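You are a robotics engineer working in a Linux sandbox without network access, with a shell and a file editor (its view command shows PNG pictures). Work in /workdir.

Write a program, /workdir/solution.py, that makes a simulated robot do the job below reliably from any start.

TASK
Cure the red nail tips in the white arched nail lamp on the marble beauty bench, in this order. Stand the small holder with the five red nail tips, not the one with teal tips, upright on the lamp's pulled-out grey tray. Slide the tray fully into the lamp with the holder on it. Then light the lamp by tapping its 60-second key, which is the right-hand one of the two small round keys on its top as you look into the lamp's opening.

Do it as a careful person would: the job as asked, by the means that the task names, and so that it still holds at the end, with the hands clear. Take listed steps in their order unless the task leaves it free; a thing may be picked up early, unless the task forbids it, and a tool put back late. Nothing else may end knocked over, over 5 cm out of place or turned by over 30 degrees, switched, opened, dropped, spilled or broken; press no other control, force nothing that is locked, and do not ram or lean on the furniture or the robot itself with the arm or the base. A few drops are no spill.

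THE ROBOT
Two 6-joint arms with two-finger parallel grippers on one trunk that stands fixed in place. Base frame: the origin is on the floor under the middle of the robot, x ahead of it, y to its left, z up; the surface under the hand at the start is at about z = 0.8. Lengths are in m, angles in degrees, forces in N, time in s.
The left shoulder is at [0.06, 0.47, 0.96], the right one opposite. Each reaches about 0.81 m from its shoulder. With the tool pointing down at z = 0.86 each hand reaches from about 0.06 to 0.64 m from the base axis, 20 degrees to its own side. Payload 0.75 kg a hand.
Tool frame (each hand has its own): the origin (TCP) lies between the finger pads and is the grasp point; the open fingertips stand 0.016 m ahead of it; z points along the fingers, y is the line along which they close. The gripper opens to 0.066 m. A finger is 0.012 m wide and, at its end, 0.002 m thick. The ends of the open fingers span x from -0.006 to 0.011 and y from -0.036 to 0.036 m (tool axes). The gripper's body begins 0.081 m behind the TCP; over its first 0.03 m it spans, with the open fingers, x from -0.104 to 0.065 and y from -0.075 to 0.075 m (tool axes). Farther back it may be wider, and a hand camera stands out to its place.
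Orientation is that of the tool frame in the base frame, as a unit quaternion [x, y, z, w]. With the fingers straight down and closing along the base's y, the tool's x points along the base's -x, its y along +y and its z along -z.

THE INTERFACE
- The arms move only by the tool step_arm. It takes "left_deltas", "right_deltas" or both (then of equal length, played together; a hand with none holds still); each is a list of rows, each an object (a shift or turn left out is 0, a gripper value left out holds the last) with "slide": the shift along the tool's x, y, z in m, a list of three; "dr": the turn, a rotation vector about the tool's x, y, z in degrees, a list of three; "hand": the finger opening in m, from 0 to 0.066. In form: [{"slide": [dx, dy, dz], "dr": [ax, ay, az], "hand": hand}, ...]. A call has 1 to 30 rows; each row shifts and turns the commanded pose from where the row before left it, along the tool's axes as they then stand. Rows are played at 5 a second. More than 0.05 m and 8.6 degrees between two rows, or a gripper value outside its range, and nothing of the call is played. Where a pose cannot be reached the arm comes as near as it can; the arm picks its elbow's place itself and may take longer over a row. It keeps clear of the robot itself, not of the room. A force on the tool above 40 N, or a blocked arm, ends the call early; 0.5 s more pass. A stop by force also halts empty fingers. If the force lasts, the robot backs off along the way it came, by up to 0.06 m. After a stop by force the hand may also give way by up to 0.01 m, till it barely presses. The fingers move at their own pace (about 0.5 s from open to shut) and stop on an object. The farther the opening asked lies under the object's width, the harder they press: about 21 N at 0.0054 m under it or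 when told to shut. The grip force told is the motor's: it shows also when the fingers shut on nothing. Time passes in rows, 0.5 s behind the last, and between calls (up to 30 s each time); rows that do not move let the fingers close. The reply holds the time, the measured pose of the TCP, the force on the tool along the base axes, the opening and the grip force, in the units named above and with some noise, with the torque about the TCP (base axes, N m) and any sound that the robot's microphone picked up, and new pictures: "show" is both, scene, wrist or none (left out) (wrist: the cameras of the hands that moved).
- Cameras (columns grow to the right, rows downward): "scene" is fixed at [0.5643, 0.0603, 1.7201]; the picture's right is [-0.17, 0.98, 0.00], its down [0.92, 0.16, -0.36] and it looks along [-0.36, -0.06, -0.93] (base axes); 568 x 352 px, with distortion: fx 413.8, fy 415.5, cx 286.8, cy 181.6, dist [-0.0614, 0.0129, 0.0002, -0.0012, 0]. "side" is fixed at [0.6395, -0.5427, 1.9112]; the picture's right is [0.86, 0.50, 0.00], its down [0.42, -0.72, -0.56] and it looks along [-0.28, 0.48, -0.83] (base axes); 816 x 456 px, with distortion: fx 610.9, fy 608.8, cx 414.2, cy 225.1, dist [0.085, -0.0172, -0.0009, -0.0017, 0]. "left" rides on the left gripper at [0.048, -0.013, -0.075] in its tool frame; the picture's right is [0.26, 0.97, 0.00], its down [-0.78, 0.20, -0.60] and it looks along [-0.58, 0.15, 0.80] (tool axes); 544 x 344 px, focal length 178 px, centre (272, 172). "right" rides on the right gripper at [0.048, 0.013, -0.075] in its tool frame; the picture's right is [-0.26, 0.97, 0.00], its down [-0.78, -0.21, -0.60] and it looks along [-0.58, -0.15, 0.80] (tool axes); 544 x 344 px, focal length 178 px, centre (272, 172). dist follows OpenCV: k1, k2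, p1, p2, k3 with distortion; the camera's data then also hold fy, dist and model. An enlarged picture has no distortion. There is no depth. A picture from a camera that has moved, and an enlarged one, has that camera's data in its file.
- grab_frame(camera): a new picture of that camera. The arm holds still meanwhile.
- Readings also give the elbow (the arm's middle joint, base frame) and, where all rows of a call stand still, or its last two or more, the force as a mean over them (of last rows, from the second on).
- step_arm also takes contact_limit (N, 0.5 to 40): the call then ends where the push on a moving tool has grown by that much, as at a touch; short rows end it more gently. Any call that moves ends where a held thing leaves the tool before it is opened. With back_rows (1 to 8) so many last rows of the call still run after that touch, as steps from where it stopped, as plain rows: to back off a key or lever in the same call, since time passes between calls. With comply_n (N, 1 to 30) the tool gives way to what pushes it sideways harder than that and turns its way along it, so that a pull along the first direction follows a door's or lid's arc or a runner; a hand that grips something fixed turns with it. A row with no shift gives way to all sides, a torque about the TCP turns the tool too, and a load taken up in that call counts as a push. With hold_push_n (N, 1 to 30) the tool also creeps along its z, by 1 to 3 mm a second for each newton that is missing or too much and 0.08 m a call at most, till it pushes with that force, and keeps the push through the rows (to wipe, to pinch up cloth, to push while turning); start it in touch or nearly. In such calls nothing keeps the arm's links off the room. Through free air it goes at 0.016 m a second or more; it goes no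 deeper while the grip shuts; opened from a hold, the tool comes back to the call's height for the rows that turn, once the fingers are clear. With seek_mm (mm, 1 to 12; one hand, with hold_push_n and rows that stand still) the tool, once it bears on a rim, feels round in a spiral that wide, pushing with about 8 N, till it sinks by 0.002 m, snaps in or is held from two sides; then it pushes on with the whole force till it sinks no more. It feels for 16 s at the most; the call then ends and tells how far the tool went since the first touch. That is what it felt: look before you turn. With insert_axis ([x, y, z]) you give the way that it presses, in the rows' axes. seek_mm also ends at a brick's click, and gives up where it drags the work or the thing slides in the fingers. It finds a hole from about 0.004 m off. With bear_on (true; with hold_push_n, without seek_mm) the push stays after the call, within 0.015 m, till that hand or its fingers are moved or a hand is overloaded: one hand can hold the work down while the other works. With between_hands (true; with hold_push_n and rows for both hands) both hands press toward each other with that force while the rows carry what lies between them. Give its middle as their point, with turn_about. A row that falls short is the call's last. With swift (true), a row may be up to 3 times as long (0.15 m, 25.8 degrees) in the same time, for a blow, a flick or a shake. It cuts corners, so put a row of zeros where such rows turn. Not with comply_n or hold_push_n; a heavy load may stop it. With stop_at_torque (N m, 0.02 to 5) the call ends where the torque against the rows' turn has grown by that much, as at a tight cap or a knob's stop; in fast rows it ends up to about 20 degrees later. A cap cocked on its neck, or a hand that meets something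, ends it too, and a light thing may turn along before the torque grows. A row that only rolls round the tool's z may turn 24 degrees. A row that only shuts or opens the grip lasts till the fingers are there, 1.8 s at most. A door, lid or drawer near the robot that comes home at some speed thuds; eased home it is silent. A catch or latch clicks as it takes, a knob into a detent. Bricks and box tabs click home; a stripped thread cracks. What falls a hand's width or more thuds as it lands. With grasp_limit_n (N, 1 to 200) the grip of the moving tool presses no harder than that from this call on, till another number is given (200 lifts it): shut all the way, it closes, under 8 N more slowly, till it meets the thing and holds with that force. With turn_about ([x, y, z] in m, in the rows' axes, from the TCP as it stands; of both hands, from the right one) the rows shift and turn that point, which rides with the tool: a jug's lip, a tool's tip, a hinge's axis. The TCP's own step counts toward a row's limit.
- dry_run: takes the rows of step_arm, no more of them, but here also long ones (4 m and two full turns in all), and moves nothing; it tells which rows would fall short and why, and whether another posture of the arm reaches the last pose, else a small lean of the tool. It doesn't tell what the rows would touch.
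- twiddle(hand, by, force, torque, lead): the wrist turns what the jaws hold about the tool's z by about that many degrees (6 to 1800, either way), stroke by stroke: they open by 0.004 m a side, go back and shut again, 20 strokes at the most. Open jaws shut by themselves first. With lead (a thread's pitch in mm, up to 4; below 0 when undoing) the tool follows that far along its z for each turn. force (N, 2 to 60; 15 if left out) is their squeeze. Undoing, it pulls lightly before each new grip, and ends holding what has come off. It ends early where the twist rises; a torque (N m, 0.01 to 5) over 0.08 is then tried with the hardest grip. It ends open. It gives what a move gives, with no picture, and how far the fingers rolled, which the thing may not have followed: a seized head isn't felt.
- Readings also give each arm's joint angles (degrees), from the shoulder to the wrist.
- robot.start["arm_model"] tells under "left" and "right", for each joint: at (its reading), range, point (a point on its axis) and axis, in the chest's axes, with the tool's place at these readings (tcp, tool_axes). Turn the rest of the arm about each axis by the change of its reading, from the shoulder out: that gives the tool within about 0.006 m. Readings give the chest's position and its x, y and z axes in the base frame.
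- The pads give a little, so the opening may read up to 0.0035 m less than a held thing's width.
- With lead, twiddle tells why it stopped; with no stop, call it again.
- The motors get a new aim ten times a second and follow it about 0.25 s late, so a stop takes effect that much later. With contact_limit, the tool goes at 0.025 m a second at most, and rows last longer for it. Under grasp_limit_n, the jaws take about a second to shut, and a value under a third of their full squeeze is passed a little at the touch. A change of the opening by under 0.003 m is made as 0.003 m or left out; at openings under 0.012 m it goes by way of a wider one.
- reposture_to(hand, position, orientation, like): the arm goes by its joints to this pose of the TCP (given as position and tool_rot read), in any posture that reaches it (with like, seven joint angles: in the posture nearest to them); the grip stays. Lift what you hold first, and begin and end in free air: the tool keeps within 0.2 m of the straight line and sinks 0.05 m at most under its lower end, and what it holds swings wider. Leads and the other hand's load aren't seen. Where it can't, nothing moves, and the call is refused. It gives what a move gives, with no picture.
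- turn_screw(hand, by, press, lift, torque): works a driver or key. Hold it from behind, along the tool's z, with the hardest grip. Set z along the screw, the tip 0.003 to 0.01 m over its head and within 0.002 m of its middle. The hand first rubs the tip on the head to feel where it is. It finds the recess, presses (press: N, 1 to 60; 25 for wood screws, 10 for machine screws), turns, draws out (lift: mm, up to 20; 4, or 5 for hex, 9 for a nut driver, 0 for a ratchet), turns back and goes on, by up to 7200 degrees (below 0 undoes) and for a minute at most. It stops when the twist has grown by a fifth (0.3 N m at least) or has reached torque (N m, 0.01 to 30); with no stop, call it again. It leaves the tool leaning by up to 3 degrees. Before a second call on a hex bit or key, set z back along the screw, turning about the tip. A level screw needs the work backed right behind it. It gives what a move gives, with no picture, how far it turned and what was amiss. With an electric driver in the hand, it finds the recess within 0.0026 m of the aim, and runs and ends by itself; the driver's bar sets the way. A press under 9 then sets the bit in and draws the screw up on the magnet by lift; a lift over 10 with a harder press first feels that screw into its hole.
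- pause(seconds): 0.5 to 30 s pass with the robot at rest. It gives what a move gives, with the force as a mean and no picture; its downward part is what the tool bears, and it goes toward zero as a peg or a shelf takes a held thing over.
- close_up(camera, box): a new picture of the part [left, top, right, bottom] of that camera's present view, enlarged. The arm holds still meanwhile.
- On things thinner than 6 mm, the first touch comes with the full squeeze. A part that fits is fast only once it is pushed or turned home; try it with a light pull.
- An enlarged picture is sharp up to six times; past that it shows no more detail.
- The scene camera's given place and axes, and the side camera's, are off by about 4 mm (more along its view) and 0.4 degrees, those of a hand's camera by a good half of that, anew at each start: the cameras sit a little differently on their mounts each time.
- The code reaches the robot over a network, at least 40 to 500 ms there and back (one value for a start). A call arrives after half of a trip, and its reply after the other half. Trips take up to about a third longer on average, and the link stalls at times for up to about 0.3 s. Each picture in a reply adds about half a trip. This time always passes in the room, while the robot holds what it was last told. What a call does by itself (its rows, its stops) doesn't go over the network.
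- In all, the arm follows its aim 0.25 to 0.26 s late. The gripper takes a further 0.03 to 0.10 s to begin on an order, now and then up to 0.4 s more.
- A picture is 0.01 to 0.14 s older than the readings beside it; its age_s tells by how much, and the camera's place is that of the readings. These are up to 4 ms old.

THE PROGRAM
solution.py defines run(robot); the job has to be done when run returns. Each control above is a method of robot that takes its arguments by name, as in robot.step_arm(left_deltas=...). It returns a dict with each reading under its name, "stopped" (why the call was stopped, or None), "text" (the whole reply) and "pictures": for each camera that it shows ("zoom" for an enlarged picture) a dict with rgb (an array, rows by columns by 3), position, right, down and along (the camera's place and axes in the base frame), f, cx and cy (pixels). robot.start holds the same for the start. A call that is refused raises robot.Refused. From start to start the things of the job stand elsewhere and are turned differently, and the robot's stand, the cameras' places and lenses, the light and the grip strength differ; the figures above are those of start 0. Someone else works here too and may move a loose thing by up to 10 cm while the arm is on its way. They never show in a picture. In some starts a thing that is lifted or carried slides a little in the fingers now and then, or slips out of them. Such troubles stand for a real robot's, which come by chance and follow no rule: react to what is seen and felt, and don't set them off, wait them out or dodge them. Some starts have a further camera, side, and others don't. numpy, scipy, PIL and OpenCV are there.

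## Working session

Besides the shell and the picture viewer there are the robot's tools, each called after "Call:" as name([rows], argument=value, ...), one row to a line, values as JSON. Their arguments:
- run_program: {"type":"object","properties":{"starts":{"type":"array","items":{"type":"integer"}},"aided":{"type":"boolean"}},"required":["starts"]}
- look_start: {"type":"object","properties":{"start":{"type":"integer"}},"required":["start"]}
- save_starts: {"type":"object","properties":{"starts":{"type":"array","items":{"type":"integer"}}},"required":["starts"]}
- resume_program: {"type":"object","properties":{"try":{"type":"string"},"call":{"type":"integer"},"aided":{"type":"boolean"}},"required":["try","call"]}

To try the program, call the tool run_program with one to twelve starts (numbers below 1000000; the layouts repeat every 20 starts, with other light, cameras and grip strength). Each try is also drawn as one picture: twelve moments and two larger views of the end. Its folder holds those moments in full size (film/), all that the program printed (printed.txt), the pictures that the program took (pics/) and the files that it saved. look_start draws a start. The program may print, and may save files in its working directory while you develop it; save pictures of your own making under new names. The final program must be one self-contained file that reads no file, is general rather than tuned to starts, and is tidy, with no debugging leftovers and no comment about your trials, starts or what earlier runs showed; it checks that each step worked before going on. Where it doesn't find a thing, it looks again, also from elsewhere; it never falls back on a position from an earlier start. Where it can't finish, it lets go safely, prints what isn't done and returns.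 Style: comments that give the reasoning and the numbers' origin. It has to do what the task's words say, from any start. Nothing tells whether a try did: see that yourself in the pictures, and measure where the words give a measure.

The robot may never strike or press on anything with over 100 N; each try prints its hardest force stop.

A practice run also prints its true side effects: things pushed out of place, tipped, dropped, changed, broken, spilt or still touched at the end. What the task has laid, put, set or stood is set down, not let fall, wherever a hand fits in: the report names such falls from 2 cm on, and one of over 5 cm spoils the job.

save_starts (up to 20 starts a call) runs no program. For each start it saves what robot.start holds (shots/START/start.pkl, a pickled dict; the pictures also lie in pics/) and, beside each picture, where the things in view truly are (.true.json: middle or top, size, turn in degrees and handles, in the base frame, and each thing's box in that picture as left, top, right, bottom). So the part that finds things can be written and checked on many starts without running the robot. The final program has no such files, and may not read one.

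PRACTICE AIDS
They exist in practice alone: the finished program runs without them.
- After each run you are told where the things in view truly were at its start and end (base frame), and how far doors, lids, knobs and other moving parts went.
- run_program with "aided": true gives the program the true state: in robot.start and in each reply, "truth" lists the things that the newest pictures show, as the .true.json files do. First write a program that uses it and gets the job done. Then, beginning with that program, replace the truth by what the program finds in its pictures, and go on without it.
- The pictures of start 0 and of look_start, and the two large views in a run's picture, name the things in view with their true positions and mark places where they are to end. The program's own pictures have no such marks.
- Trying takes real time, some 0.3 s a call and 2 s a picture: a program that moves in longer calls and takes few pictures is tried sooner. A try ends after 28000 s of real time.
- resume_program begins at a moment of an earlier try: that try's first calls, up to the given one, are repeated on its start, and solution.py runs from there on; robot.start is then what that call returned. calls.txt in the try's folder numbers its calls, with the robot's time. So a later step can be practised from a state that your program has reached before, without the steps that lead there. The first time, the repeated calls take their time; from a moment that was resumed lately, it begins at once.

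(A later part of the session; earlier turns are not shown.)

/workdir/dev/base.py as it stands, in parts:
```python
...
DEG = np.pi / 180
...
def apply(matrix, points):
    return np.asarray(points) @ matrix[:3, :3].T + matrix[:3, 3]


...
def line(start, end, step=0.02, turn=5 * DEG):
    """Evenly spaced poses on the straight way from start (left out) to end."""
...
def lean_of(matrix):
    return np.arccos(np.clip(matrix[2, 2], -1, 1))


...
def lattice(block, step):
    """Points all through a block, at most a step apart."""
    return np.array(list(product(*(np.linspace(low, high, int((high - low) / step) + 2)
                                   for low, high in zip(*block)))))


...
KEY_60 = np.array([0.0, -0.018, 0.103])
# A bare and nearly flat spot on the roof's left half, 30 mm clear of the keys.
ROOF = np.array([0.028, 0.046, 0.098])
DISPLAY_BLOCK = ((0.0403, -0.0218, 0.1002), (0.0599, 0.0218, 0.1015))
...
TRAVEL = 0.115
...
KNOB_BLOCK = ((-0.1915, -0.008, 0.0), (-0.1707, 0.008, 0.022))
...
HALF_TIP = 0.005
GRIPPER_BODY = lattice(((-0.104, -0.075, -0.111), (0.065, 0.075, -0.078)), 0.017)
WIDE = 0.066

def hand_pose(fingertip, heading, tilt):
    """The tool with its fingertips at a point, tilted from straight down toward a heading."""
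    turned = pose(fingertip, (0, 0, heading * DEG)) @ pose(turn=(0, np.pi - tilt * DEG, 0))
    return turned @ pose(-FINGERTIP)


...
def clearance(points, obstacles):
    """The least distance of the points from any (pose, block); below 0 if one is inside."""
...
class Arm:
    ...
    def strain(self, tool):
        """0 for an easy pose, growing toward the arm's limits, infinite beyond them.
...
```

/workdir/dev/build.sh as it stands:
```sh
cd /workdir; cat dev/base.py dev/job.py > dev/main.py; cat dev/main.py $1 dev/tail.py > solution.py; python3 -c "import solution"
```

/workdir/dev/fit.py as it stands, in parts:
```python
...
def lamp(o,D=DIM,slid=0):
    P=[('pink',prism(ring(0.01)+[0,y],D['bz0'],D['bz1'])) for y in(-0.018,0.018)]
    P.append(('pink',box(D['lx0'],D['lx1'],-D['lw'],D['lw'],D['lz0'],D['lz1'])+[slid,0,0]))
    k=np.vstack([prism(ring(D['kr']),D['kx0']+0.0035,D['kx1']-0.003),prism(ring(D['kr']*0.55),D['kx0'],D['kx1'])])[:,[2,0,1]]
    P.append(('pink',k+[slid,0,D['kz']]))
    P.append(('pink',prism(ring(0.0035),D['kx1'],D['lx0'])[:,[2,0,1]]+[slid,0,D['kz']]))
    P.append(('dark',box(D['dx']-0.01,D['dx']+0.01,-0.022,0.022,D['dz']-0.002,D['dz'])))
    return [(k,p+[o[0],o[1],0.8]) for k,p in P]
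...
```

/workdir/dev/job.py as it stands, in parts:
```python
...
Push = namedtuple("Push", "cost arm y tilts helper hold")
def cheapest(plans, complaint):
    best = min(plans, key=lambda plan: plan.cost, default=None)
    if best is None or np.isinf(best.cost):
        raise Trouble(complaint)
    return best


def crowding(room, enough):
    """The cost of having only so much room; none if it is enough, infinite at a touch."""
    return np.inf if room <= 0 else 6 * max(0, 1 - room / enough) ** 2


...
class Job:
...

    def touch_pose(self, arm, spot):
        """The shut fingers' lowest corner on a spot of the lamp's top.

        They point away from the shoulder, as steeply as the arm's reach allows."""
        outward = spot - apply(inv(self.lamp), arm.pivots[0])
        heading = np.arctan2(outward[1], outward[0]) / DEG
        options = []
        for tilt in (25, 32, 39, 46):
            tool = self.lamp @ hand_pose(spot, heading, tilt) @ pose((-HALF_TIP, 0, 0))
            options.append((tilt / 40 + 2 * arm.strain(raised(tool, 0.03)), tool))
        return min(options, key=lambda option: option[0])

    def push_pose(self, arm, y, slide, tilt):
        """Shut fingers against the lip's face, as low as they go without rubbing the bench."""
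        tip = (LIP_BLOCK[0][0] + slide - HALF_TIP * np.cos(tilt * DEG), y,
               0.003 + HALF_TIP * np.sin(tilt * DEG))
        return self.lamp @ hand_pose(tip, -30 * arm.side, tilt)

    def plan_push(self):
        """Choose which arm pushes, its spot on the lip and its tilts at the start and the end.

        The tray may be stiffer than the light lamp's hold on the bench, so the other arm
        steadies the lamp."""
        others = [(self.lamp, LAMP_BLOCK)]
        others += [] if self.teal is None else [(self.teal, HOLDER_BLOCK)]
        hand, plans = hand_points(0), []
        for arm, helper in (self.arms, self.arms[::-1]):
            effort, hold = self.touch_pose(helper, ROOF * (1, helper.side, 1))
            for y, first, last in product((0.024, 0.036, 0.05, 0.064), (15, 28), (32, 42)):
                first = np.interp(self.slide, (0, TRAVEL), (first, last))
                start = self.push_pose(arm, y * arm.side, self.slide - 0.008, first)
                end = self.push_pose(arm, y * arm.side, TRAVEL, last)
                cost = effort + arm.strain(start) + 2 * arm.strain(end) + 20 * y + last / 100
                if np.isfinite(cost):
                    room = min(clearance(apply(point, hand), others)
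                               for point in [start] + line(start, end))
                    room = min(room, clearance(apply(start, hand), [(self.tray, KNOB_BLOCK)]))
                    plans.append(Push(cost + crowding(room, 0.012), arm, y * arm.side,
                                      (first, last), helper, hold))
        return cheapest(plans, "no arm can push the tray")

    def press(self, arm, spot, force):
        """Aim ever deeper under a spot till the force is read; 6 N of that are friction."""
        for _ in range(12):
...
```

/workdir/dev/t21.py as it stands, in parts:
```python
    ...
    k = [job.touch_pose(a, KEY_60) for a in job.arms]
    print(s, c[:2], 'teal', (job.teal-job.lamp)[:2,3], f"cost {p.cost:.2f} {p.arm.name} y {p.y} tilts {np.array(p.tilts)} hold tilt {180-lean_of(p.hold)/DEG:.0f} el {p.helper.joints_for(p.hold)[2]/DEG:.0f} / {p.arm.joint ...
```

```bash
cd /workdir && python3 - <<'EOF'
b = open('dev/base.py').read()
b = b.replace('''GRIPPER_BODY = lattice(((-0.104, -0.075, -0.111), (0.065, 0.075, -0.078)), 0.017)
''','''# Behind them, within the given span: the rail, the block ahead of it, the camera, the wrist.
BODY_BLOCKS = [((-0.035, -0.075, -0.111), (0.035, 0.075, -0.078)),
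               ((-0.110, -0.030, -0.140), (-0.035, 0.030, -0.081)),
               ((0.035, -0.030, -0.100), (0.065, 0.030, -0.070)),
               ((-0.040, -0.040, -0.200), (0.040, 0.040, -0.111))]
GRIPPER_BODY = np.vstack([lattice(block, 0.02) for block in BODY_BLOCKS])
''')
b = b.replace("ROOF = np.array([0.028, 0.046, 0.098])", "ROOF = np.array([0.035, 0.048, 0.098])")
b = b.replace("30 mm clear of the keys", "35 mm clear of the keys")
open('dev/base.py','w').write(b)
j = open('dev/job.py').read()
j = j.replace('''    def touch_pose(self, arm, spot):
        """The shut fingers' lowest corner on a spot of the lamp's top.

        They point away from the shoulder, as steeply as the arm's reach allows."""
        outward = spot - apply(inv(self.lamp), arm.pivots[0])
        heading = np.arctan2(outward[1], outward[0]) / DEG
''','''    def touch_pose(self, arm, spot, swing=0):
        """The effort and the pose that put the shut fingers' lowest corner on a spot of the top.

        They point away from the shoulder, as steeply as the arm's reach allows; a swing takes
        the wrist round to the arm's own side."""
        outward = spot - apply(inv(self.lamp), arm.pivots[0])
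        heading = np.arctan2(outward[1], outward[0]) / DEG - swing * arm.side
''')
j = j.replace("return self.lamp @ hand_pose(tip, -30 * arm.side, tilt)", "return self.lamp @ hand_pose(tip, -20 * arm.side, tilt)")
a0 = j.index("        for arm, helper in (self.arms, self.arms[::-1]):"); a1 = j.index('        return cheapest(plans, "no arm can push')
j = j[:a0] + '''        for arm, helper in (self.arms, self.arms[::-1]):
            holds = [self.touch_pose(helper, ROOF * (1, helper.side, 1), swing)
                     for swing in (0, 15, 30)]
            for y, first, last in product((0.024, 0.036, 0.05, 0.064), (15, 28), (32, 42)):
                first = np.interp(self.slide, (0, TRAVEL), (first, last))
                start = self.push_pose(arm, y * arm.side, self.slide - 0.008, first)
                end = self.push_pose(arm, y * arm.side, TRAVEL, last)
                room = min(clearance(apply(point, hand), others)
                           for point in [start] + line(start, end))
                room = min(room, clearance(apply(start, hand), [(self.tray, KNOB_BLOCK)]))
                # Far from the middle, the push would turn the lamp.
                cost = arm.strain(start) + 2 * arm.strain(end) + crowding(room, 0.012) + 20 * y
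                for effort, hold in holds:
                    gap = clearance(apply(end, hand), [(hold, block) for block in BODY_BLOCKS])
                    plans.append(Push(cost + effort + crowding(gap, 0.05), arm, y * arm.side,
                                      (first, last), helper, hold))
''' + j[a1:]
open('dev/job.py','w').write(j)
t = open('dev/t21.py').read()
t = t.replace("hold tilt {180-lean_of(p.hold)/DEG:.0f}", "hold tilt {180-lean_of(p.hold)/DEG:.0f} head {np.arctan2(p.hold[1,2],p.hold[0,2])/DEG:.0f}")
open('dev/t21.py','w').write(t)
EOF
sh dev/build.sh; python3 dev/t21.py
```

```text
0 [0.567, -0.01] teal [-0.204 -0.06 ] cost 1.96 left y 0.024 tilts [28. 32.] hold tilt 46 head 69 el 67 / 73 gap 0.050 key [1.35, 0.98] 0.2s
1 [0.567, -0.06] teal [-0.295 -0.06 ] cost 2.01 left y 0.024 tilts [28. 42.] hold tilt 32 head 66 el 63 / 67 gap 0.047 key [3.6, 0.71] 0.2s
2 [0.567, -0.01] teal [-0.24   0.071] cost 1.96 left y 0.024 tilts [15. 32.] hold tilt 46 head 69 el 67 / 73 gap 0.050 key [1.34, 0.98] 0.2s
3 [0.567, -0.01] teal [-0.24   0.064] cost 1.96 left y 0.024 tilts [15. 32.] hold tilt 46 head 69 el 67 / 73 gap 0.050 key [1.35, 0.98] 0.2s
4 [0.567, -0.01] teal [-0.24   0.031] cost 1.96 left y 0.024 tilts [15. 32.] hold tilt 46 head 69 el 67 / 74 gap 0.050 key [1.34, 0.98] 0.2s
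5 [0.617, -0.01] teal [-0.24   0.014] cost 2.90 left y 0.05 tilts [15. 32.] hold tilt 46 head 52 el 58 / 69 gap 0.050 key [3.31, 1.34] 0.2s
6 [0.567, -0.01] teal [-0.24   0.042] cost 1.96 left y 0.024 tilts [15. 32.] hold tilt 46 head 69 el 67 / 73 gap 0.050 key [1.35, 0.98] 0.2s
7 [0.567, -0.01] teal [-0.24  -0.142] cost 1.96 left y 0.024 tilts [28. 32.] hold tilt 46 head 69 el 67 / 73 gap 0.050 key [1.35, 0.98] 0.2s
8 [0.567, 0.04] teal [-0.24  -0.025] cost 1.95 right y -0.024 tilts [15. 42.] hold tilt 39 head -67 el 66 / 74 gap 0.052 key [0.97, 1.34] 0.2s
9 [0.617, -0.06] teal [-0.294 -0.06 ] cost 2.94 left y 0.05 tilts [28. 42.] hold tilt 39 head 48 el 60 / 64 gap 0.054 key [inf, 0.97] 0.3s
10 [0.567, -0.01] teal [-0.292 -0.06 ] cost 1.96 left y 0.024 tilts [28. 32.] hold tilt 46 head 69 el 67 / 73 gap 0.050 key [1.34, 0.98] 0.2s
11 [0.567, -0.06] teal [-0.24  -0.109] cost 2.02 left y 0.024 tilts [28. 42.] hold tilt 32 head 66 el 62 / 67 gap 0.047 key [3.63, 0.71] 0.3s
12 [0.617, -0.06] teal [-0.24   0.014] cost 3.07 left y 0.05 tilts [15. 42.] hold tilt 39 head 48 el 61 / 64 gap 0.054 key [inf, 0.97] 0.2s
13 [0.567, -0.01] teal [-0.24  -0.145] cost 1.95 left y 0.024 tilts [28. 32.] hold tilt 46 head 69 el 67 / 73 gap 0.050 key [1.34, 0.98] 0.2s
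14 [0.567, -0.06] teal [-0.24  -0.147] cost 2.02 left y 0.024 tilts [28. 42.] hold tilt 32 head 66 el 63 / 67 gap 0.047 key [3.63, 0.71] 0.2s
15 [0.567, -0.06] teal [-0.278 -0.06 ] cost 2.01 left y 0.024 tilts [28. 42.] hold tilt 32 head 66 el 63 / 67 gap 0.047 key [3.6, 0.71] 0.2s
16 [0.617, 0.04] teal [-0.24   0.038] cost 2.75 right y -0.036 tilts [28. 42.] hold tilt 46 head -50 el 65 / 66 gap 0.047 key [1.36, 2.84] 0.2s
17 [0.567, 0.04] teal [-0.24   0.047] cost 1.88 right y -0.024 tilts [28. 42.] hold tilt 39 head -67 el 66 / 74 gap 0.052 key [0.97, 1.34] 0.2s
18 [0.567, -0.06] teal [-0.24   0.022] cost 2.15 left y 0.036 tilts [15. 42.] hold tilt 32 head 66 el 63 / 71 gap 0.055 key [3.6, 0.71] 0.2s
19 [0.567, -0.01] teal [-0.24  -0.164] cost 1.96 left y 0.024 tilts [28. 32.] hold tilt 46 head 69 el 67 / 73 gap 0.050 key [1.34, 0.98] 0.2s
```

```bash
cd /workdir && wc -l dev/*.py solution.py && cat dev/build.sh && cat dev/tail.py && sed -n 1,420p dev/base.py
```

```text
   712 dev/base.py
   694 dev/base_v2.py
    68 dev/bundle.py
    89 dev/fit.py
    20 dev/jl.py
   529 dev/job.py
   417 dev/job_v2.py
    23 dev/kin.py
  1241 dev/main.py
  1043 dev/main_v1.py
    11 dev/mont.py
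    24 dev/probe5.py
    28 dev/replay.py
    14 dev/summ.py
    14 dev/t1.py
    32 dev/t10.py
    17 dev/t11.py
    18 dev/t12.py
    32 dev/t13.py
    20 dev/t14.py
    24 dev/t15.py
    16 dev/t16.py
    22 dev/t17.py
    18 dev/t18.py
    25 dev/t19.py
     7 dev/t2.py
    17 dev/t20.py
    23 dev/t21.py
    18 dev/t22.py
    32 dev/t3.py
    20 dev/t4.py
    15 dev/t5.py
    17 dev/t6.py
    34 dev/t7.py
    21 dev/t8.py
    14 dev/t9.py
    63 dev/tail.py
    11 dev/tile.py
    20 dev/vis.py
  1304 solution.py
  6767 total
cd /workdir; cat dev/base.py dev/job.py > dev/main.py; cat dev/main.py $1 dev/tail.py > solution.py; python3 -c "import solution"


# ---- development only: logging
import pickle, traceback, time
np.set_printoptions(precision=1, suppress=True, linewidth=200)
_LOG, _FITS, _N, _OUT = [], [], [0], []
import builtins, io
def print(*a, **k):
    b = io.StringIO(); builtins.print(*a, file=b, **k); text = b.getvalue(); _OUT.append(text)
    if not text.startswith((' ', 'SURVEY', 'LOAD', 'CLOSE', 'PLAN', 'PUSH', 'LIGHT')): builtins.print(text, end='')
_run, _fit, _move, _init = run, View.fit, Arm.move, Job.__init__
_J = []
def _jinit(self, robot):
    _init(self, robot); _J.append(self)
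Job.__init__ = _jinit
def _dfit(self, groups, place, values, covariance, roam=0):
    f = _fit(self, groups, place, values, covariance, roam)
    d = f.values - values
    print(f"  fit#{len(_FITS)} c{_N[0]} {groups[0][0][0]} seen {f.seen:.2f} match {f.matched:.2f}", *( (d[:3]*1000, d[3:6]/DEG) if len(d) == 6 else (d[:3]*1000, d[3:6]/DEG, 'slide %.1f' % (_J[0].slide*1000 + d[6]*1000)) if len(d) == 7 else
          (f.values[:6]/DEG, f.values[6:9]*1000, f.values[12:15]*1000)))
    im = self.picture['rgb'][:, :, ::-1].copy(); im[self.hidden] = im[self.hidden] // 2 + np.uint8([60, 0, 0])
    pl = np.array(place(f.values)); o_ = self.outline(groups, pl); pts, own = o_.points, o_.owners
    for p, o in zip(pts, own):
        u = self.project(apply(pl[o], p)).round().astype(int); im[u[1], u[0]] = (0, 255, 0)
    cv2.imwrite(f'fit{len(_FITS):03d}.jpg', im, [cv2.IMWRITE_JPEG_QUALITY, 92]); _FITS.append(1)
    return f
View.fit = _dfit
def _dmove(self, *goals, **k):
    ok = _move(self, *goals, **k)
    print(f"    mv c{_N[0]} {self.name[0]} t{self.reply['time']} to", apply(goals[-1], FINGERTIP)*1000, 'miss', self.miss(goals[-1])*1000, 'F', self.reply[self.name+'_ft_force'], 'el %.0f wr %.0f' % (self.joints[2]/DEG, self.joints[4]/DEG), 'gap', self.opening, '' if ok else self.reply['stopped'])
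    return ok
Arm.move = _dmove
def _wrap(name):
    f = getattr(Job, name)
    def g(self, *a, **k):
        r = f(self, *a, **k)
        if name == 'plan_transfer': print('PLAN', round(r.cost, 2), r.arm.name, 'tilt %.0f' % (180 - lean_of(r.grasp)/DEG), r.grasp[:3, 3]*1000, r.opening, 'goal %.0f' % (heading_of(r.goal)/DEG))
        elif name == 'plan_push': print('PUSHPLAN', round(r.cost, 2), r.arm.name, r.y, np.array(r.tilts), 'hold tilt %.0f' % (180 - lean_of(r.hold)/DEG))
        else: print(name.upper(), 't', self.arms[0].reply['time'], self.arms[1].reply['time'], 'slide %.1f' % (self.slide*1000), *[f"{n} {getattr(self, n)[:3, 3]*1000} {heading_of(getattr(self, n))/DEG:.1f}" for n in ('lamp', 'red', 'teal') if getattr(self, n) is not None])
        return r
    setattr(Job, name, g)
for _n in ('plan_transfer', 'plan_push', 'survey', 'load_tray', 'close_tray', 'light_lamp'): _wrap(_n)
_cd = Job.counts_down
def _dcd(self, arm, view):
    r = _cd(self, arm, view); a, b = [View(e[2]['pictures']['zoom']) for e in _LOG[-3::2]]
    print('  countdown', r, cv2.erode((np.abs(a.light-b.light) > 0.5).astype(np.uint8), np.ones((4, 4))).sum(), difference(a.pose, b.pose)*1000)
    return r
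Job.counts_down = _dcd
class _Proxy:
    def __init__(self, robot): self._r = robot; self.start = robot.start; self.Refused = robot.Refused
    def __getattr__(self, name):
        def call(**k):
            r = getattr(self._r, name)(**k); _N[0] += 1; _LOG.append((name, k, r))
            for l in r['text'].split('\n'):
                if any(w in l for w in ('sound', 'heard', 'click', 'thud', 'beep', 'microphone')): print('SOUND', _N[0], l)
            return r
        return call
def run(robot):
    _LOG.append(('start', {}, robot.start))
    try: _run(_Proxy(robot))
    except Exception: print(traceback.format_exc())
    pickle.dump(_LOG, open('log.pkl', 'wb'))
    open('debug.txt', 'w').write(''.join(_OUT))
"""Stand the red nail tips on the lamp's tray, slide the tray in, tap the 60 s key.

The fixed cameras tell roughly where things are.  The arms' own readings are some
millimetres and degrees off, so each arm first calibrates itself by looking at the lamp,
and every step is aimed and then checked with the hand's camera.  All looking is done by
fitting the outlines of the coloured parts to the picture.

Lengths are in m.  Poses are 4 x 4 matrices in the base frame unless said otherwise.
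"""
from collections import namedtuple
from itertools import product

import cv2
import numpy as np
from numpy.linalg import inv, norm
from scipy.ndimage import map_coordinates
from scipy.optimize import least_squares, minimize
from scipy.spatial.transform import Rotation

DEG = np.pi / 180
BENCH = 0.8  # height of the work top, as given; the calibration takes up what it is off


class Trouble(Exception):
    """A step did not work.  The job backs off, looks again and tries anew."""


# --------------------------------------------------------------------------- poses

def pose(shift=(0, 0, 0), turn=(0, 0, 0)):
    """The pose with this origin and this rotation vector (rad)."""
    matrix = np.eye(4)
    matrix[:3, :3] = cv2.Rodrigues(np.array(turn, float))[0]
    matrix[:3, 3] = shift
    return matrix


def nudge(six):
    return pose(six[:3], six[3:6])


def apply(matrix, points):
    return np.asarray(points) @ matrix[:3, :3].T + matrix[:3, 3]


def raised(matrix, height):
    return pose((0, 0, height)) @ matrix


def difference(start, end):
    """Shift and rotation vector that lead from one pose to another, in the outer axes."""
    turn = Rotation.from_matrix(end[:3, :3] @ start[:3, :3].T).as_rotvec()
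    return np.r_[end[:3, 3] - start[:3, 3], turn]


def line(start, end, step=0.02, turn=5 * DEG):
    """Evenly spaced poses on the straight way from start (left out) to end."""
    way = difference(start, end)
    count = int(max(norm(way[:3]) / step, norm(way[3:]) / turn)) + 1
    poses = []
    for part in np.arange(1, count + 1) / count:
        poses.append(pose(turn=part * way[3:]) @ start)
        poses[-1][:3, 3] = start[:3, 3] + part * way[:3]
    return poses


def heading_of(matrix):
    return np.arctan2(matrix[1, 0], matrix[0, 0])


def lean_of(matrix):
    return np.arccos(np.clip(matrix[2, 2], -1, 1))


# --------------------------------------------------------------------------- shapes
# The sizes were measured on enlarged pictures.  A part is a colour and the corners of a
# convex body; a block is two opposite corners.

def ring(radius):
    angles = np.linspace(0, 2 * np.pi, 16, endpoint=False)
    return radius * np.c_[np.cos(angles), np.sin(angles)]


def prism(outline, bottom, top):
    return np.vstack([np.c_[outline, np.full(len(outline), z)] for z in (bottom, top)])


def corners(block):
    return np.array(list(product(*zip(*block))))


def lattice(block, step):
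    """Points all through a block, at most a step apart."""
    return np.array(list(product(*(np.linspace(low, high, int((high - low) / step) + 2)
                                   for low, high in zip(*block)))))


# A holder: the origin is the middle of its underside, x runs along the row of tips.
HOLDER_WIDTH = 0.032
HOLDER_BLOCK = ((-0.048, -0.016, 0.0), (0.048, 0.016, 0.0265))
NAIL = np.vstack([ring(0.0054)[:9] + (0, 0.0063),
                  [(-0.006, -0.0058), (-0.004, -0.0078), (0.004, -0.0078), (0.006, -0.0058)]])

# The lamp: the origin is on the bench under the point between the keys, x leads into the
# opening and y to the left of one who looks into it, so the 60 s key is the one at -y.
LAMP_BLOCK = ((-0.040, -0.104, 0.0), (0.114, 0.104, 0.103))
KEY_60 = np.array([0.0, -0.018, 0.103])
# A bare and nearly flat spot on the roof's left half, 35 mm clear of the keys.
ROOF = np.array([0.035, 0.048, 0.098])
DISPLAY_BLOCK = ((0.0403, -0.0218, 0.1002), (0.0599, 0.0218, 0.1015))

# What each thing is known by: five tips, or two keys and a display.
PARTS = {colour: [(colour, prism(NAIL + (0.0179 * k, 0), 0.0252, 0.0265)) for k in range(-2, 3)]
         for colour in ("red", "teal")}
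PARTS["lamp"] = [("pink", prism(ring(0.0098) + (0, y), 0.0986, 0.1028)) for y in (-0.018, 0.018)]
PARTS["lamp"].append(("black", corners(DISPLAY_BLOCK)))

# The tray, in the lamp's axes when it is pulled out; it slides in along x.
TRAVEL = 0.115
FLOOR = 0.009
PLATE_BLOCK = ((-0.165, -0.074, 0.0), (-0.045, 0.074, FLOOR))
LIP_BLOCK = ((-0.1707, -0.074, 0.0061), (-0.1655, 0.074, 0.0173))
KNOB_BLOCK = ((-0.1915, -0.008, 0.0), (-0.1707, 0.008, 0.022))
KNOB_HEAD = np.vstack([prism(ring(0.008), -0.188, -0.183), prism(ring(0.0044), -0.1912, -0.1803)])
KNOB_STEM = prism(ring(0.0035), -0.1803, -0.1707)
PARTS["tray"] = [("pink", corners(LIP_BLOCK))] + [("pink", piece[:, [2, 0, 1]] + (0, 0, 0.014))
                                                  for piece in (KNOB_HEAD, KNOB_STEM)]
EXTENT = {thing: np.vstack([body for _, body in parts]) for thing, parts in PARTS.items()}

# The gripper, in the tool's axes.  A finger is given by sections: z, x from, x to, thickness.
FINGER = np.array([(0.016, -0.0013, 0.0087, 0.0015), (-0.004, -0.0046, 0.015, 0.004),
                   (-0.030, -0.012, 0.024, 0.022), (-0.060, -0.020, 0.034, 0.040)])
FINGERTIP = np.array([0.0037, 0.0, 0.016])  # the middle of the shut fingers' end
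HALF_TIP = 0.005
# Behind them, within the given span: the rail, the block ahead of it, the camera, the wrist.
BODY_BLOCKS = [((-0.035, -0.075, -0.111), (0.035, 0.075, -0.078)),
               ((-0.110, -0.030, -0.140), (-0.035, 0.030, -0.081)),
               ((0.035, -0.030, -0.100), (0.065, 0.030, -0.070)),
               ((-0.040, -0.040, -0.200), (0.040, 0.040, -0.111))]
GRIPPER_BODY = np.vstack([lattice(block, 0.02) for block in BODY_BLOCKS])
WIDE = 0.066


def hand_pose(fingertip, heading, tilt):
    """The tool with its fingertips at a point, tilted from straight down toward a heading."""
    turned = pose(fingertip, (0, 0, heading * DEG)) @ pose(turn=(0, np.pi - tilt * DEG, 0))
    return turned @ pose(-FINGERTIP)


def finger(side, opening, sections=FINGER):
    return np.array([(x, side * (opening / 2 + y), z) for z, left, right, thick in sections
                     for x in (left, (left + right) / 2, right) for y in (0, thick)])


def hand_points(opening):
    """Points all over the gripper, for judging how near it comes to things."""
    depths = np.linspace(FINGER[-1, 0], FINGER[0, 0], 20)
    sections = np.transpose([np.interp(depths, FINGER[::-1, 0], row) for row in FINGER[::-1].T])
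    return np.vstack([GRIPPER_BODY] + [finger(side, opening, sections) for side in (-1, 1)])


def clearance(points, obstacles):
    """The least distance of the points from any (pose, block); below 0 if one is inside."""
    least = np.inf
    for place, (low, high) in obstacles:
        local = apply(inv(place), points)
        beyond = np.maximum(low - local, local - high)
        distance = norm(np.maximum(beyond, 0), axis=1) + np.minimum(beyond.max(axis=1), 0)
        least = min(least, distance.min())
    return least


# --------------------------------------------------------------------------- seeing

# values and covariance: what was fitted; seen: the share of the outline that is in view;
# matched: the share of that which lies on an edge of the right colour.
Fit = namedtuple("Fit", "values covariance seen matched")
Outline = namedtuple("Outline", "points normals owners colours seen")


def trusted(fit, least=0.72):
    """A right fit matches over 0.8 of its outline; a holder the wrong way round, about 0.6."""
    return fit.seen > 0.4 and fit.matched > least


def spread(*deviations):
    return np.diag(np.hstack(deviations) ** 2)


class View:
    """One picture, split into the colours that matter."""

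    def __init__(self, picture):
        self.picture = picture
        self.pose = pose(picture["position"])
        axes = np.transpose([picture[name] for name in ("right", "down", "along")])
        self.pose[:3, :3] = Rotation.from_matrix(axes).as_matrix()
        self.rgb = rgb = cv2.GaussianBlur(picture["rgb"].astype(np.float32), (0, 0), 0.8)
        self.size = np.array(rgb.shape[1::-1])
        light = rgb.max(axis=2)
        self.light = light = light / max(np.percentile(light, 80), 1)
        # This mix of logarithms is blind to shade and to the marble's brown veins, and its
        # median over the bright parts is the camera's colour cast.  It is about 0.15 on the
        # lamp's pink parts, over 1 on red tips and near -1 on teal ones.
        mix, bright = np.float32([1, -1.7, 0.7]), light >= min(0.75, light.max())
        tint = np.log(rgb + 10) @ mix
        self.tint = tint = tint - np.median(tint[bright])
        red = (tint > 0.6) & (light > 0.2) & (rgb[..., 0] > 1.5 * rgb[..., 2])
        near_red = cv2.dilate(red.astype(np.uint8), np.ones((7, 7))) > 0
        teal = (tint < -0.4) & (light > 0.2) & (rgb[..., 2] > 1.3 * rgb[..., 0])
        self.masks = {"red": red, "teal": teal, "pink": (tint > 0.075) & (light > 0.2) & ~near_red,
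                      "black": (light < 0.35) | (tint > 0.3),
                      "lamp": (tint > 0.06) & (light > 0.2)}  # its keys and its lettering
        # A mask swells into shade and shrinks from glare.  The same mix without the logarithm
        # does not: it falls fastest at the true edge.
        white = np.median(rgb[bright], axis=0) + 1
        chroma = rgb / white @ mix
        self.amounts = {"red": chroma, "teal": -chroma, "pink": chroma, "black": -light}
        self.hidden = np.zeros(light.shape, bool)

    def project(self, points):
        """Pixel indices (column, row) of points that are given in the camera's axes."""
        lens = self.picture
        depth = np.maximum(points[..., 2], 0.005)
        x, y = points[..., 0] / depth, points[..., 1] / depth
        if "dist" in lens:
            k1, k2, p1, p2, k3 = lens["dist"]
            r2 = np.minimum(x * x + y * y, 2.0)
            grow = 1 + r2 * (k1 + r2 * (k2 + r2 * k3))
            x, y = (x * grow + 2 * p1 * x * y + p2 * (r2 + 2 * x * x),
                    y * grow + 2 * p2 * x * y + p1 * (r2 + 2 * y * y))
        return np.stack([lens["cx"] + lens["f"] * x,
                         lens["cy"] + lens.get("fy", lens["f"]) * y], axis=-1) - 0.5

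    def paint(self, bodies):
        """The mask that convex bodies (camera's axes) cover."""
        mask = np.zeros(self.hidden.shape, np.uint8)
        for body in bodies:
            eighths = np.round(8 * np.clip(self.project(body), -4000, 4000)).astype(np.int32)
            cv2.fillConvexPoly(mask, cv2.convexHull(eighths), 1, shift=3)
        return mask

    def hide(self, bodies):
        self.hidden |= cv2.dilate(self.paint(bodies), np.ones((7, 7))) > 0

    def sample(self, image, points):
        """The image's values at a grid of points (camera's axes)."""
        at = self.project(points).astype(np.float32)
        return cv2.remap(image.astype(np.float32), at[..., 0], at[..., 1], cv2.INTER_LINEAR)

    def search(self, camera, thing):
        """The likeliest places for a thing that stands on the bench, the best first.

        Its mask is seen from straight above, in the plane of its parts' tops, and compared
        with their plan at every heading."""
        parts, cell, half = PARTS[thing], 0.002, 36
        height = BENCH + EXTENT[thing][:, 2].max()
        x, y = np.meshgrid(np.arange(0.05, 0.85, cell), np.arange(-0.6, 0.6, cell))
        above = self.sample(self.masks[thing] & ~self.hidden,
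                            apply(inv(camera), np.dstack([x, y, np.full_like(x, height)])))
        best, best_heading = np.zeros(x.shape), np.zeros(x.shape)
        for heading in np.arange(0, 360, 6) * DEG:
            plan = np.zeros((2 * half + 1,) * 2, np.uint8)
            for _, body in parts:
                cells = apply(pose(turn=(0, 0, heading)), body)[:, :2] / cell + half
                cv2.fillConvexPoly(plan, cv2.convexHull(np.int32(8 * cells)), 1, shift=3)
            around = cv2.dilate(plan, np.ones((11, 11))) - plan
            kernel = plan / plan.sum() - around / around.sum()
            score = cv2.filter2D(above, -1, kernel, borderType=cv2.BORDER_CONSTANT)
            best_heading[score > best] = heading
            best = np.maximum(best, score)
        places = []
        while len(places) < 4 and best.max() > 0.2:
            at = np.unravel_index(best.argmax(), best.shape)
            places.append(pose((x[at], y[at], BENCH), (0, 0, best_heading[at])))
            best[np.hypot(x - x[at], y - y[at]) < 0.04] = 0
        return places

    def cover(self, thing, place):
        """How well a thing's colour fills it at a pose (camera's axes), in pixels."""
        colour = PARTS[thing][0][0]
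        drawn = (self.paint(apply(place, body) for _, body in PARTS[thing]) > 0) & ~self.hidden
        return np.sum(self.masks[colour][drawn] - 0.5)

    def in_view(self, at):
        inside = (at > 2).all(axis=1) & (at < self.size - 3).all(axis=1)
        inside[inside] = ~self.hidden[tuple(at[inside].round().astype(int).T[::-1])]
        return inside

    def outline(self, groups, places):
        """Points on the parts' visible outlines, two pixels apart."""
        hulls = []
        for group, (parts, place) in enumerate(zip(groups, places)):
            for colour, body in parts:
                pixels = self.project(apply(place, body)).astype(np.float32)
                order = cv2.convexHull(pixels, returnPoints=False).ravel()
                hulls.append((group, colour, body[order], pixels[order]))
        points, normals, owners, colours, shares = [], [], [], [], []
        for group, colour, rim, pixels in hulls:
            sides = np.roll(pixels, -1, axis=0) - pixels
            run = np.r_[0, np.cumsum(norm(sides, axis=1))]
            steps = np.linspace(0, run[-1], int(np.clip(run[-1] / 2, 8, 100)), endpoint=False)
            spots = np.transpose([np.interp(steps, run, np.r_[row, row[0]]) for row in rim.T])
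            along = sides[np.searchsorted(run[1:-1], steps, side="right")]
            outward = along[:, ::-1] * (1, -1) / (norm(along, axis=1, keepdims=True) + 1e-9)
            seen = apply(places[group], spots)
            at = self.project(seen)
            keep = self.in_view(at) & (seen[:, 2] > 0.01)
            shares.append(keep.mean())
            for *_, other in hulls:
                if other is not pixels:
                    keep &= [cv2.pointPolygonTest(other, tuple(spot), True) < -1 for spot in at]
            points.append(spots[keep])
            normals.append(outward[keep])
            owners += [group] * keep.sum()
            colours += [colour] * keep.sum()
        return Outline(np.vstack(points), np.vstack(normals), np.array(owners, int),
                       np.array(colours, str), np.mean(shares))

    def edges(self, outline, at):
        """How many pixels along each normal the colour ends (the nearest such place), or NaN."""
        steps = np.arange(-16.0, 16.1, 0.5)
        probes = at[:, None] + steps[:, None] * outline.normals[:, None]
        inside, amount = np.zeros((2, *probes.shape[:2]))
        for colour in set(outline.colours):
            mine = outline.colours == colour
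            for profile, image in ((inside, self.masks[colour]), (amount, self.amounts[colour])):
                profile[mine] = map_coordinates(image, probes[mine].T[::-1], float, order=1,
                                                mode="nearest").T
        between = steps[:-1] + 0.25
        ends = (inside[:, :-1] > 0.5) & (inside[:, 1:] <= 0.5)
        offsets = between[np.where(ends, abs(between), np.inf).argmin(axis=1)]
        fall = np.maximum(-np.diff(amount), 0) ** 2 + 1e-12
        for _ in range(2):
            weights = fall * np.exp(-0.5 * ((between - offsets[:, None]) / 2) ** 2)
            offsets = weights @ between / weights.sum(axis=1)
        found = ends.any(axis=1) & self.in_view(at + offsets[:, None] * outline.normals)
        return np.where(found, offsets, np.nan)

    def best_shift(self, groups, places, roam):
        """The shift of the whole picture, up to roam pixels, at which the parts cover most."""
        score = 0
        for colour in {colour for parts in groups for colour, _ in parts} - {"black"}:
            drawn = self.paint(apply(place, body) for parts, place in zip(groups, places)
                               for kind, body in parts if kind == colour)
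            around = cv2.dilate(drawn, np.ones((9, 9))) - drawn
            found = np.where(self.hidden, 0, np.where(self.masks[colour], 1, -0.3))
            score = score + cv2.matchTemplate(np.pad(found, roam).astype(np.float32),
                                              np.float32(drawn - 0.4 * around), cv2.TM_CCORR)
        return np.array(np.unravel_index(score.argmax(), score.shape)[::-1]) - roam

    def fit(self, groups, place, values, covariance, roam=0):
        """Adjust values so that the parts' outlines fall on the picture's edges.

        groups are lists of parts, place(values) gives each group's pose in the camera's
        axes, and values and covariance are what is believed beforehand."""
        root, count = np.linalg.cholesky(covariance), len(values)
        colours = np.array(sorted({colour for parts in groups for colour, _ in parts}))
        # The unknowns are in standard deviations.  The last ones let each colour's patches be
        # some 0.7 pixels fatter or thinner than the parts, as blur makes them.
        unknowns = np.zeros(count + len(colours))
        unit = np.eye(len(unknowns))

        def places(unknowns):
            return np.array(place(values + root @ unknowns[:count]))

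        def seen_points(unknowns):
            mine = places(unknowns)[outline.owners]
            return np.einsum("nij,nj->ni", mine[:, :3, :3], outline.points) + mine[:, :3, 3]

        def pixels(unknowns):
            fatter = 0.7 * (outline.colours[:, None] == colours) @ unknowns[count:]
            return self.project(seen_points(unknowns)) + fatter[:, None] * outline.normals

        # Misses beyond a width, in standard deviations, count ever less.
        for width in [None] * (roam > 0) + [6, 3, 1.5, 1, 1]:
            outline = self.outline(groups, places(unknowns))
            if len(outline.points) < 20:
                return Fit(values, covariance, 0, 0)
            if width is None:
                aim = pixels(unknowns) + self.best_shift(groups, places(unknowns), roam)
                unknowns = least_squares(lambda trial: np.r_[
                    (pixels(trial) - aim).ravel() / np.sqrt(len(aim)), trial], unknowns).x
                continue
            at = pixels(unknowns)
            # An edge is good to 0.7 pixels, and the shapes are good to 0.3 mm.
            noise = np.hypot(0.7, 0.0003 * self.picture["f"] / seen_points(unknowns)[:, 2])
            slopes = np.transpose([((pixels(unknowns + 0.001 * step) - at) * outline.normals)
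                                   .sum(axis=1) / (0.001 * noise) for step in unit])
            for _ in range(3):
                misses = np.nan_to_num(self.edges(outline, pixels(unknowns)) / noise, nan=1e3)
                # Neighbouring points share their errors: four of them count as one.
                weights = 0.25 / (1 + (misses / width) ** 2) * (misses < 1e3)
                knowledge = unit + slopes.T * weights @ slopes
                unknowns = unknowns + np.linalg.solve(
                    knowledge, slopes.T @ (weights * misses) - unknowns)
        return Fit(values + root @ unknowns[:count], root @ inv(knowledge)[:count, :count] @ root.T,
                   outline.seen, np.mean(np.abs(misses) < 1.6))

    def fit_thing(self, camera, thing, guess, doubt, roam=0):
        """The pose of a thing near a guess, and the fit; doubt is per axis of the thing."""
        def place(values):
            return [inv(camera) @ guess @ nudge(values)]

        fit = self.fit([PARTS[thing]], place, np.zeros(6), spread(doubt), roam)
        return guess @ nudge(fit.values), fit


# --------------------------------------------------------------------------- moving

JOINTS = [0, 1, 3, 4, 5, 6]  # of the seven that are read, the third does not move
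SHOULDER, ELBOW, FOREARM, WRIST = 1, 2, 3, 4

# By how much a joint's order must lead it while it turns forward (first row) or backward:
# friction and sag, measured in free moves.  The shoulder's is for a reach of 0.4 m.
LEADS = DEG * np.array([[0.15, -0.2, 0.0, 0.2, 0.3, 0.15],
                        [-0.2, -2.15, -0.9, -0.2, -0.25, -0.3]])

# What an arm's calibration holds, with the deviations to be expected: the joints' offsets,
# the arm's stand against the fixed camera, and a small rest that holds only near one look.
```

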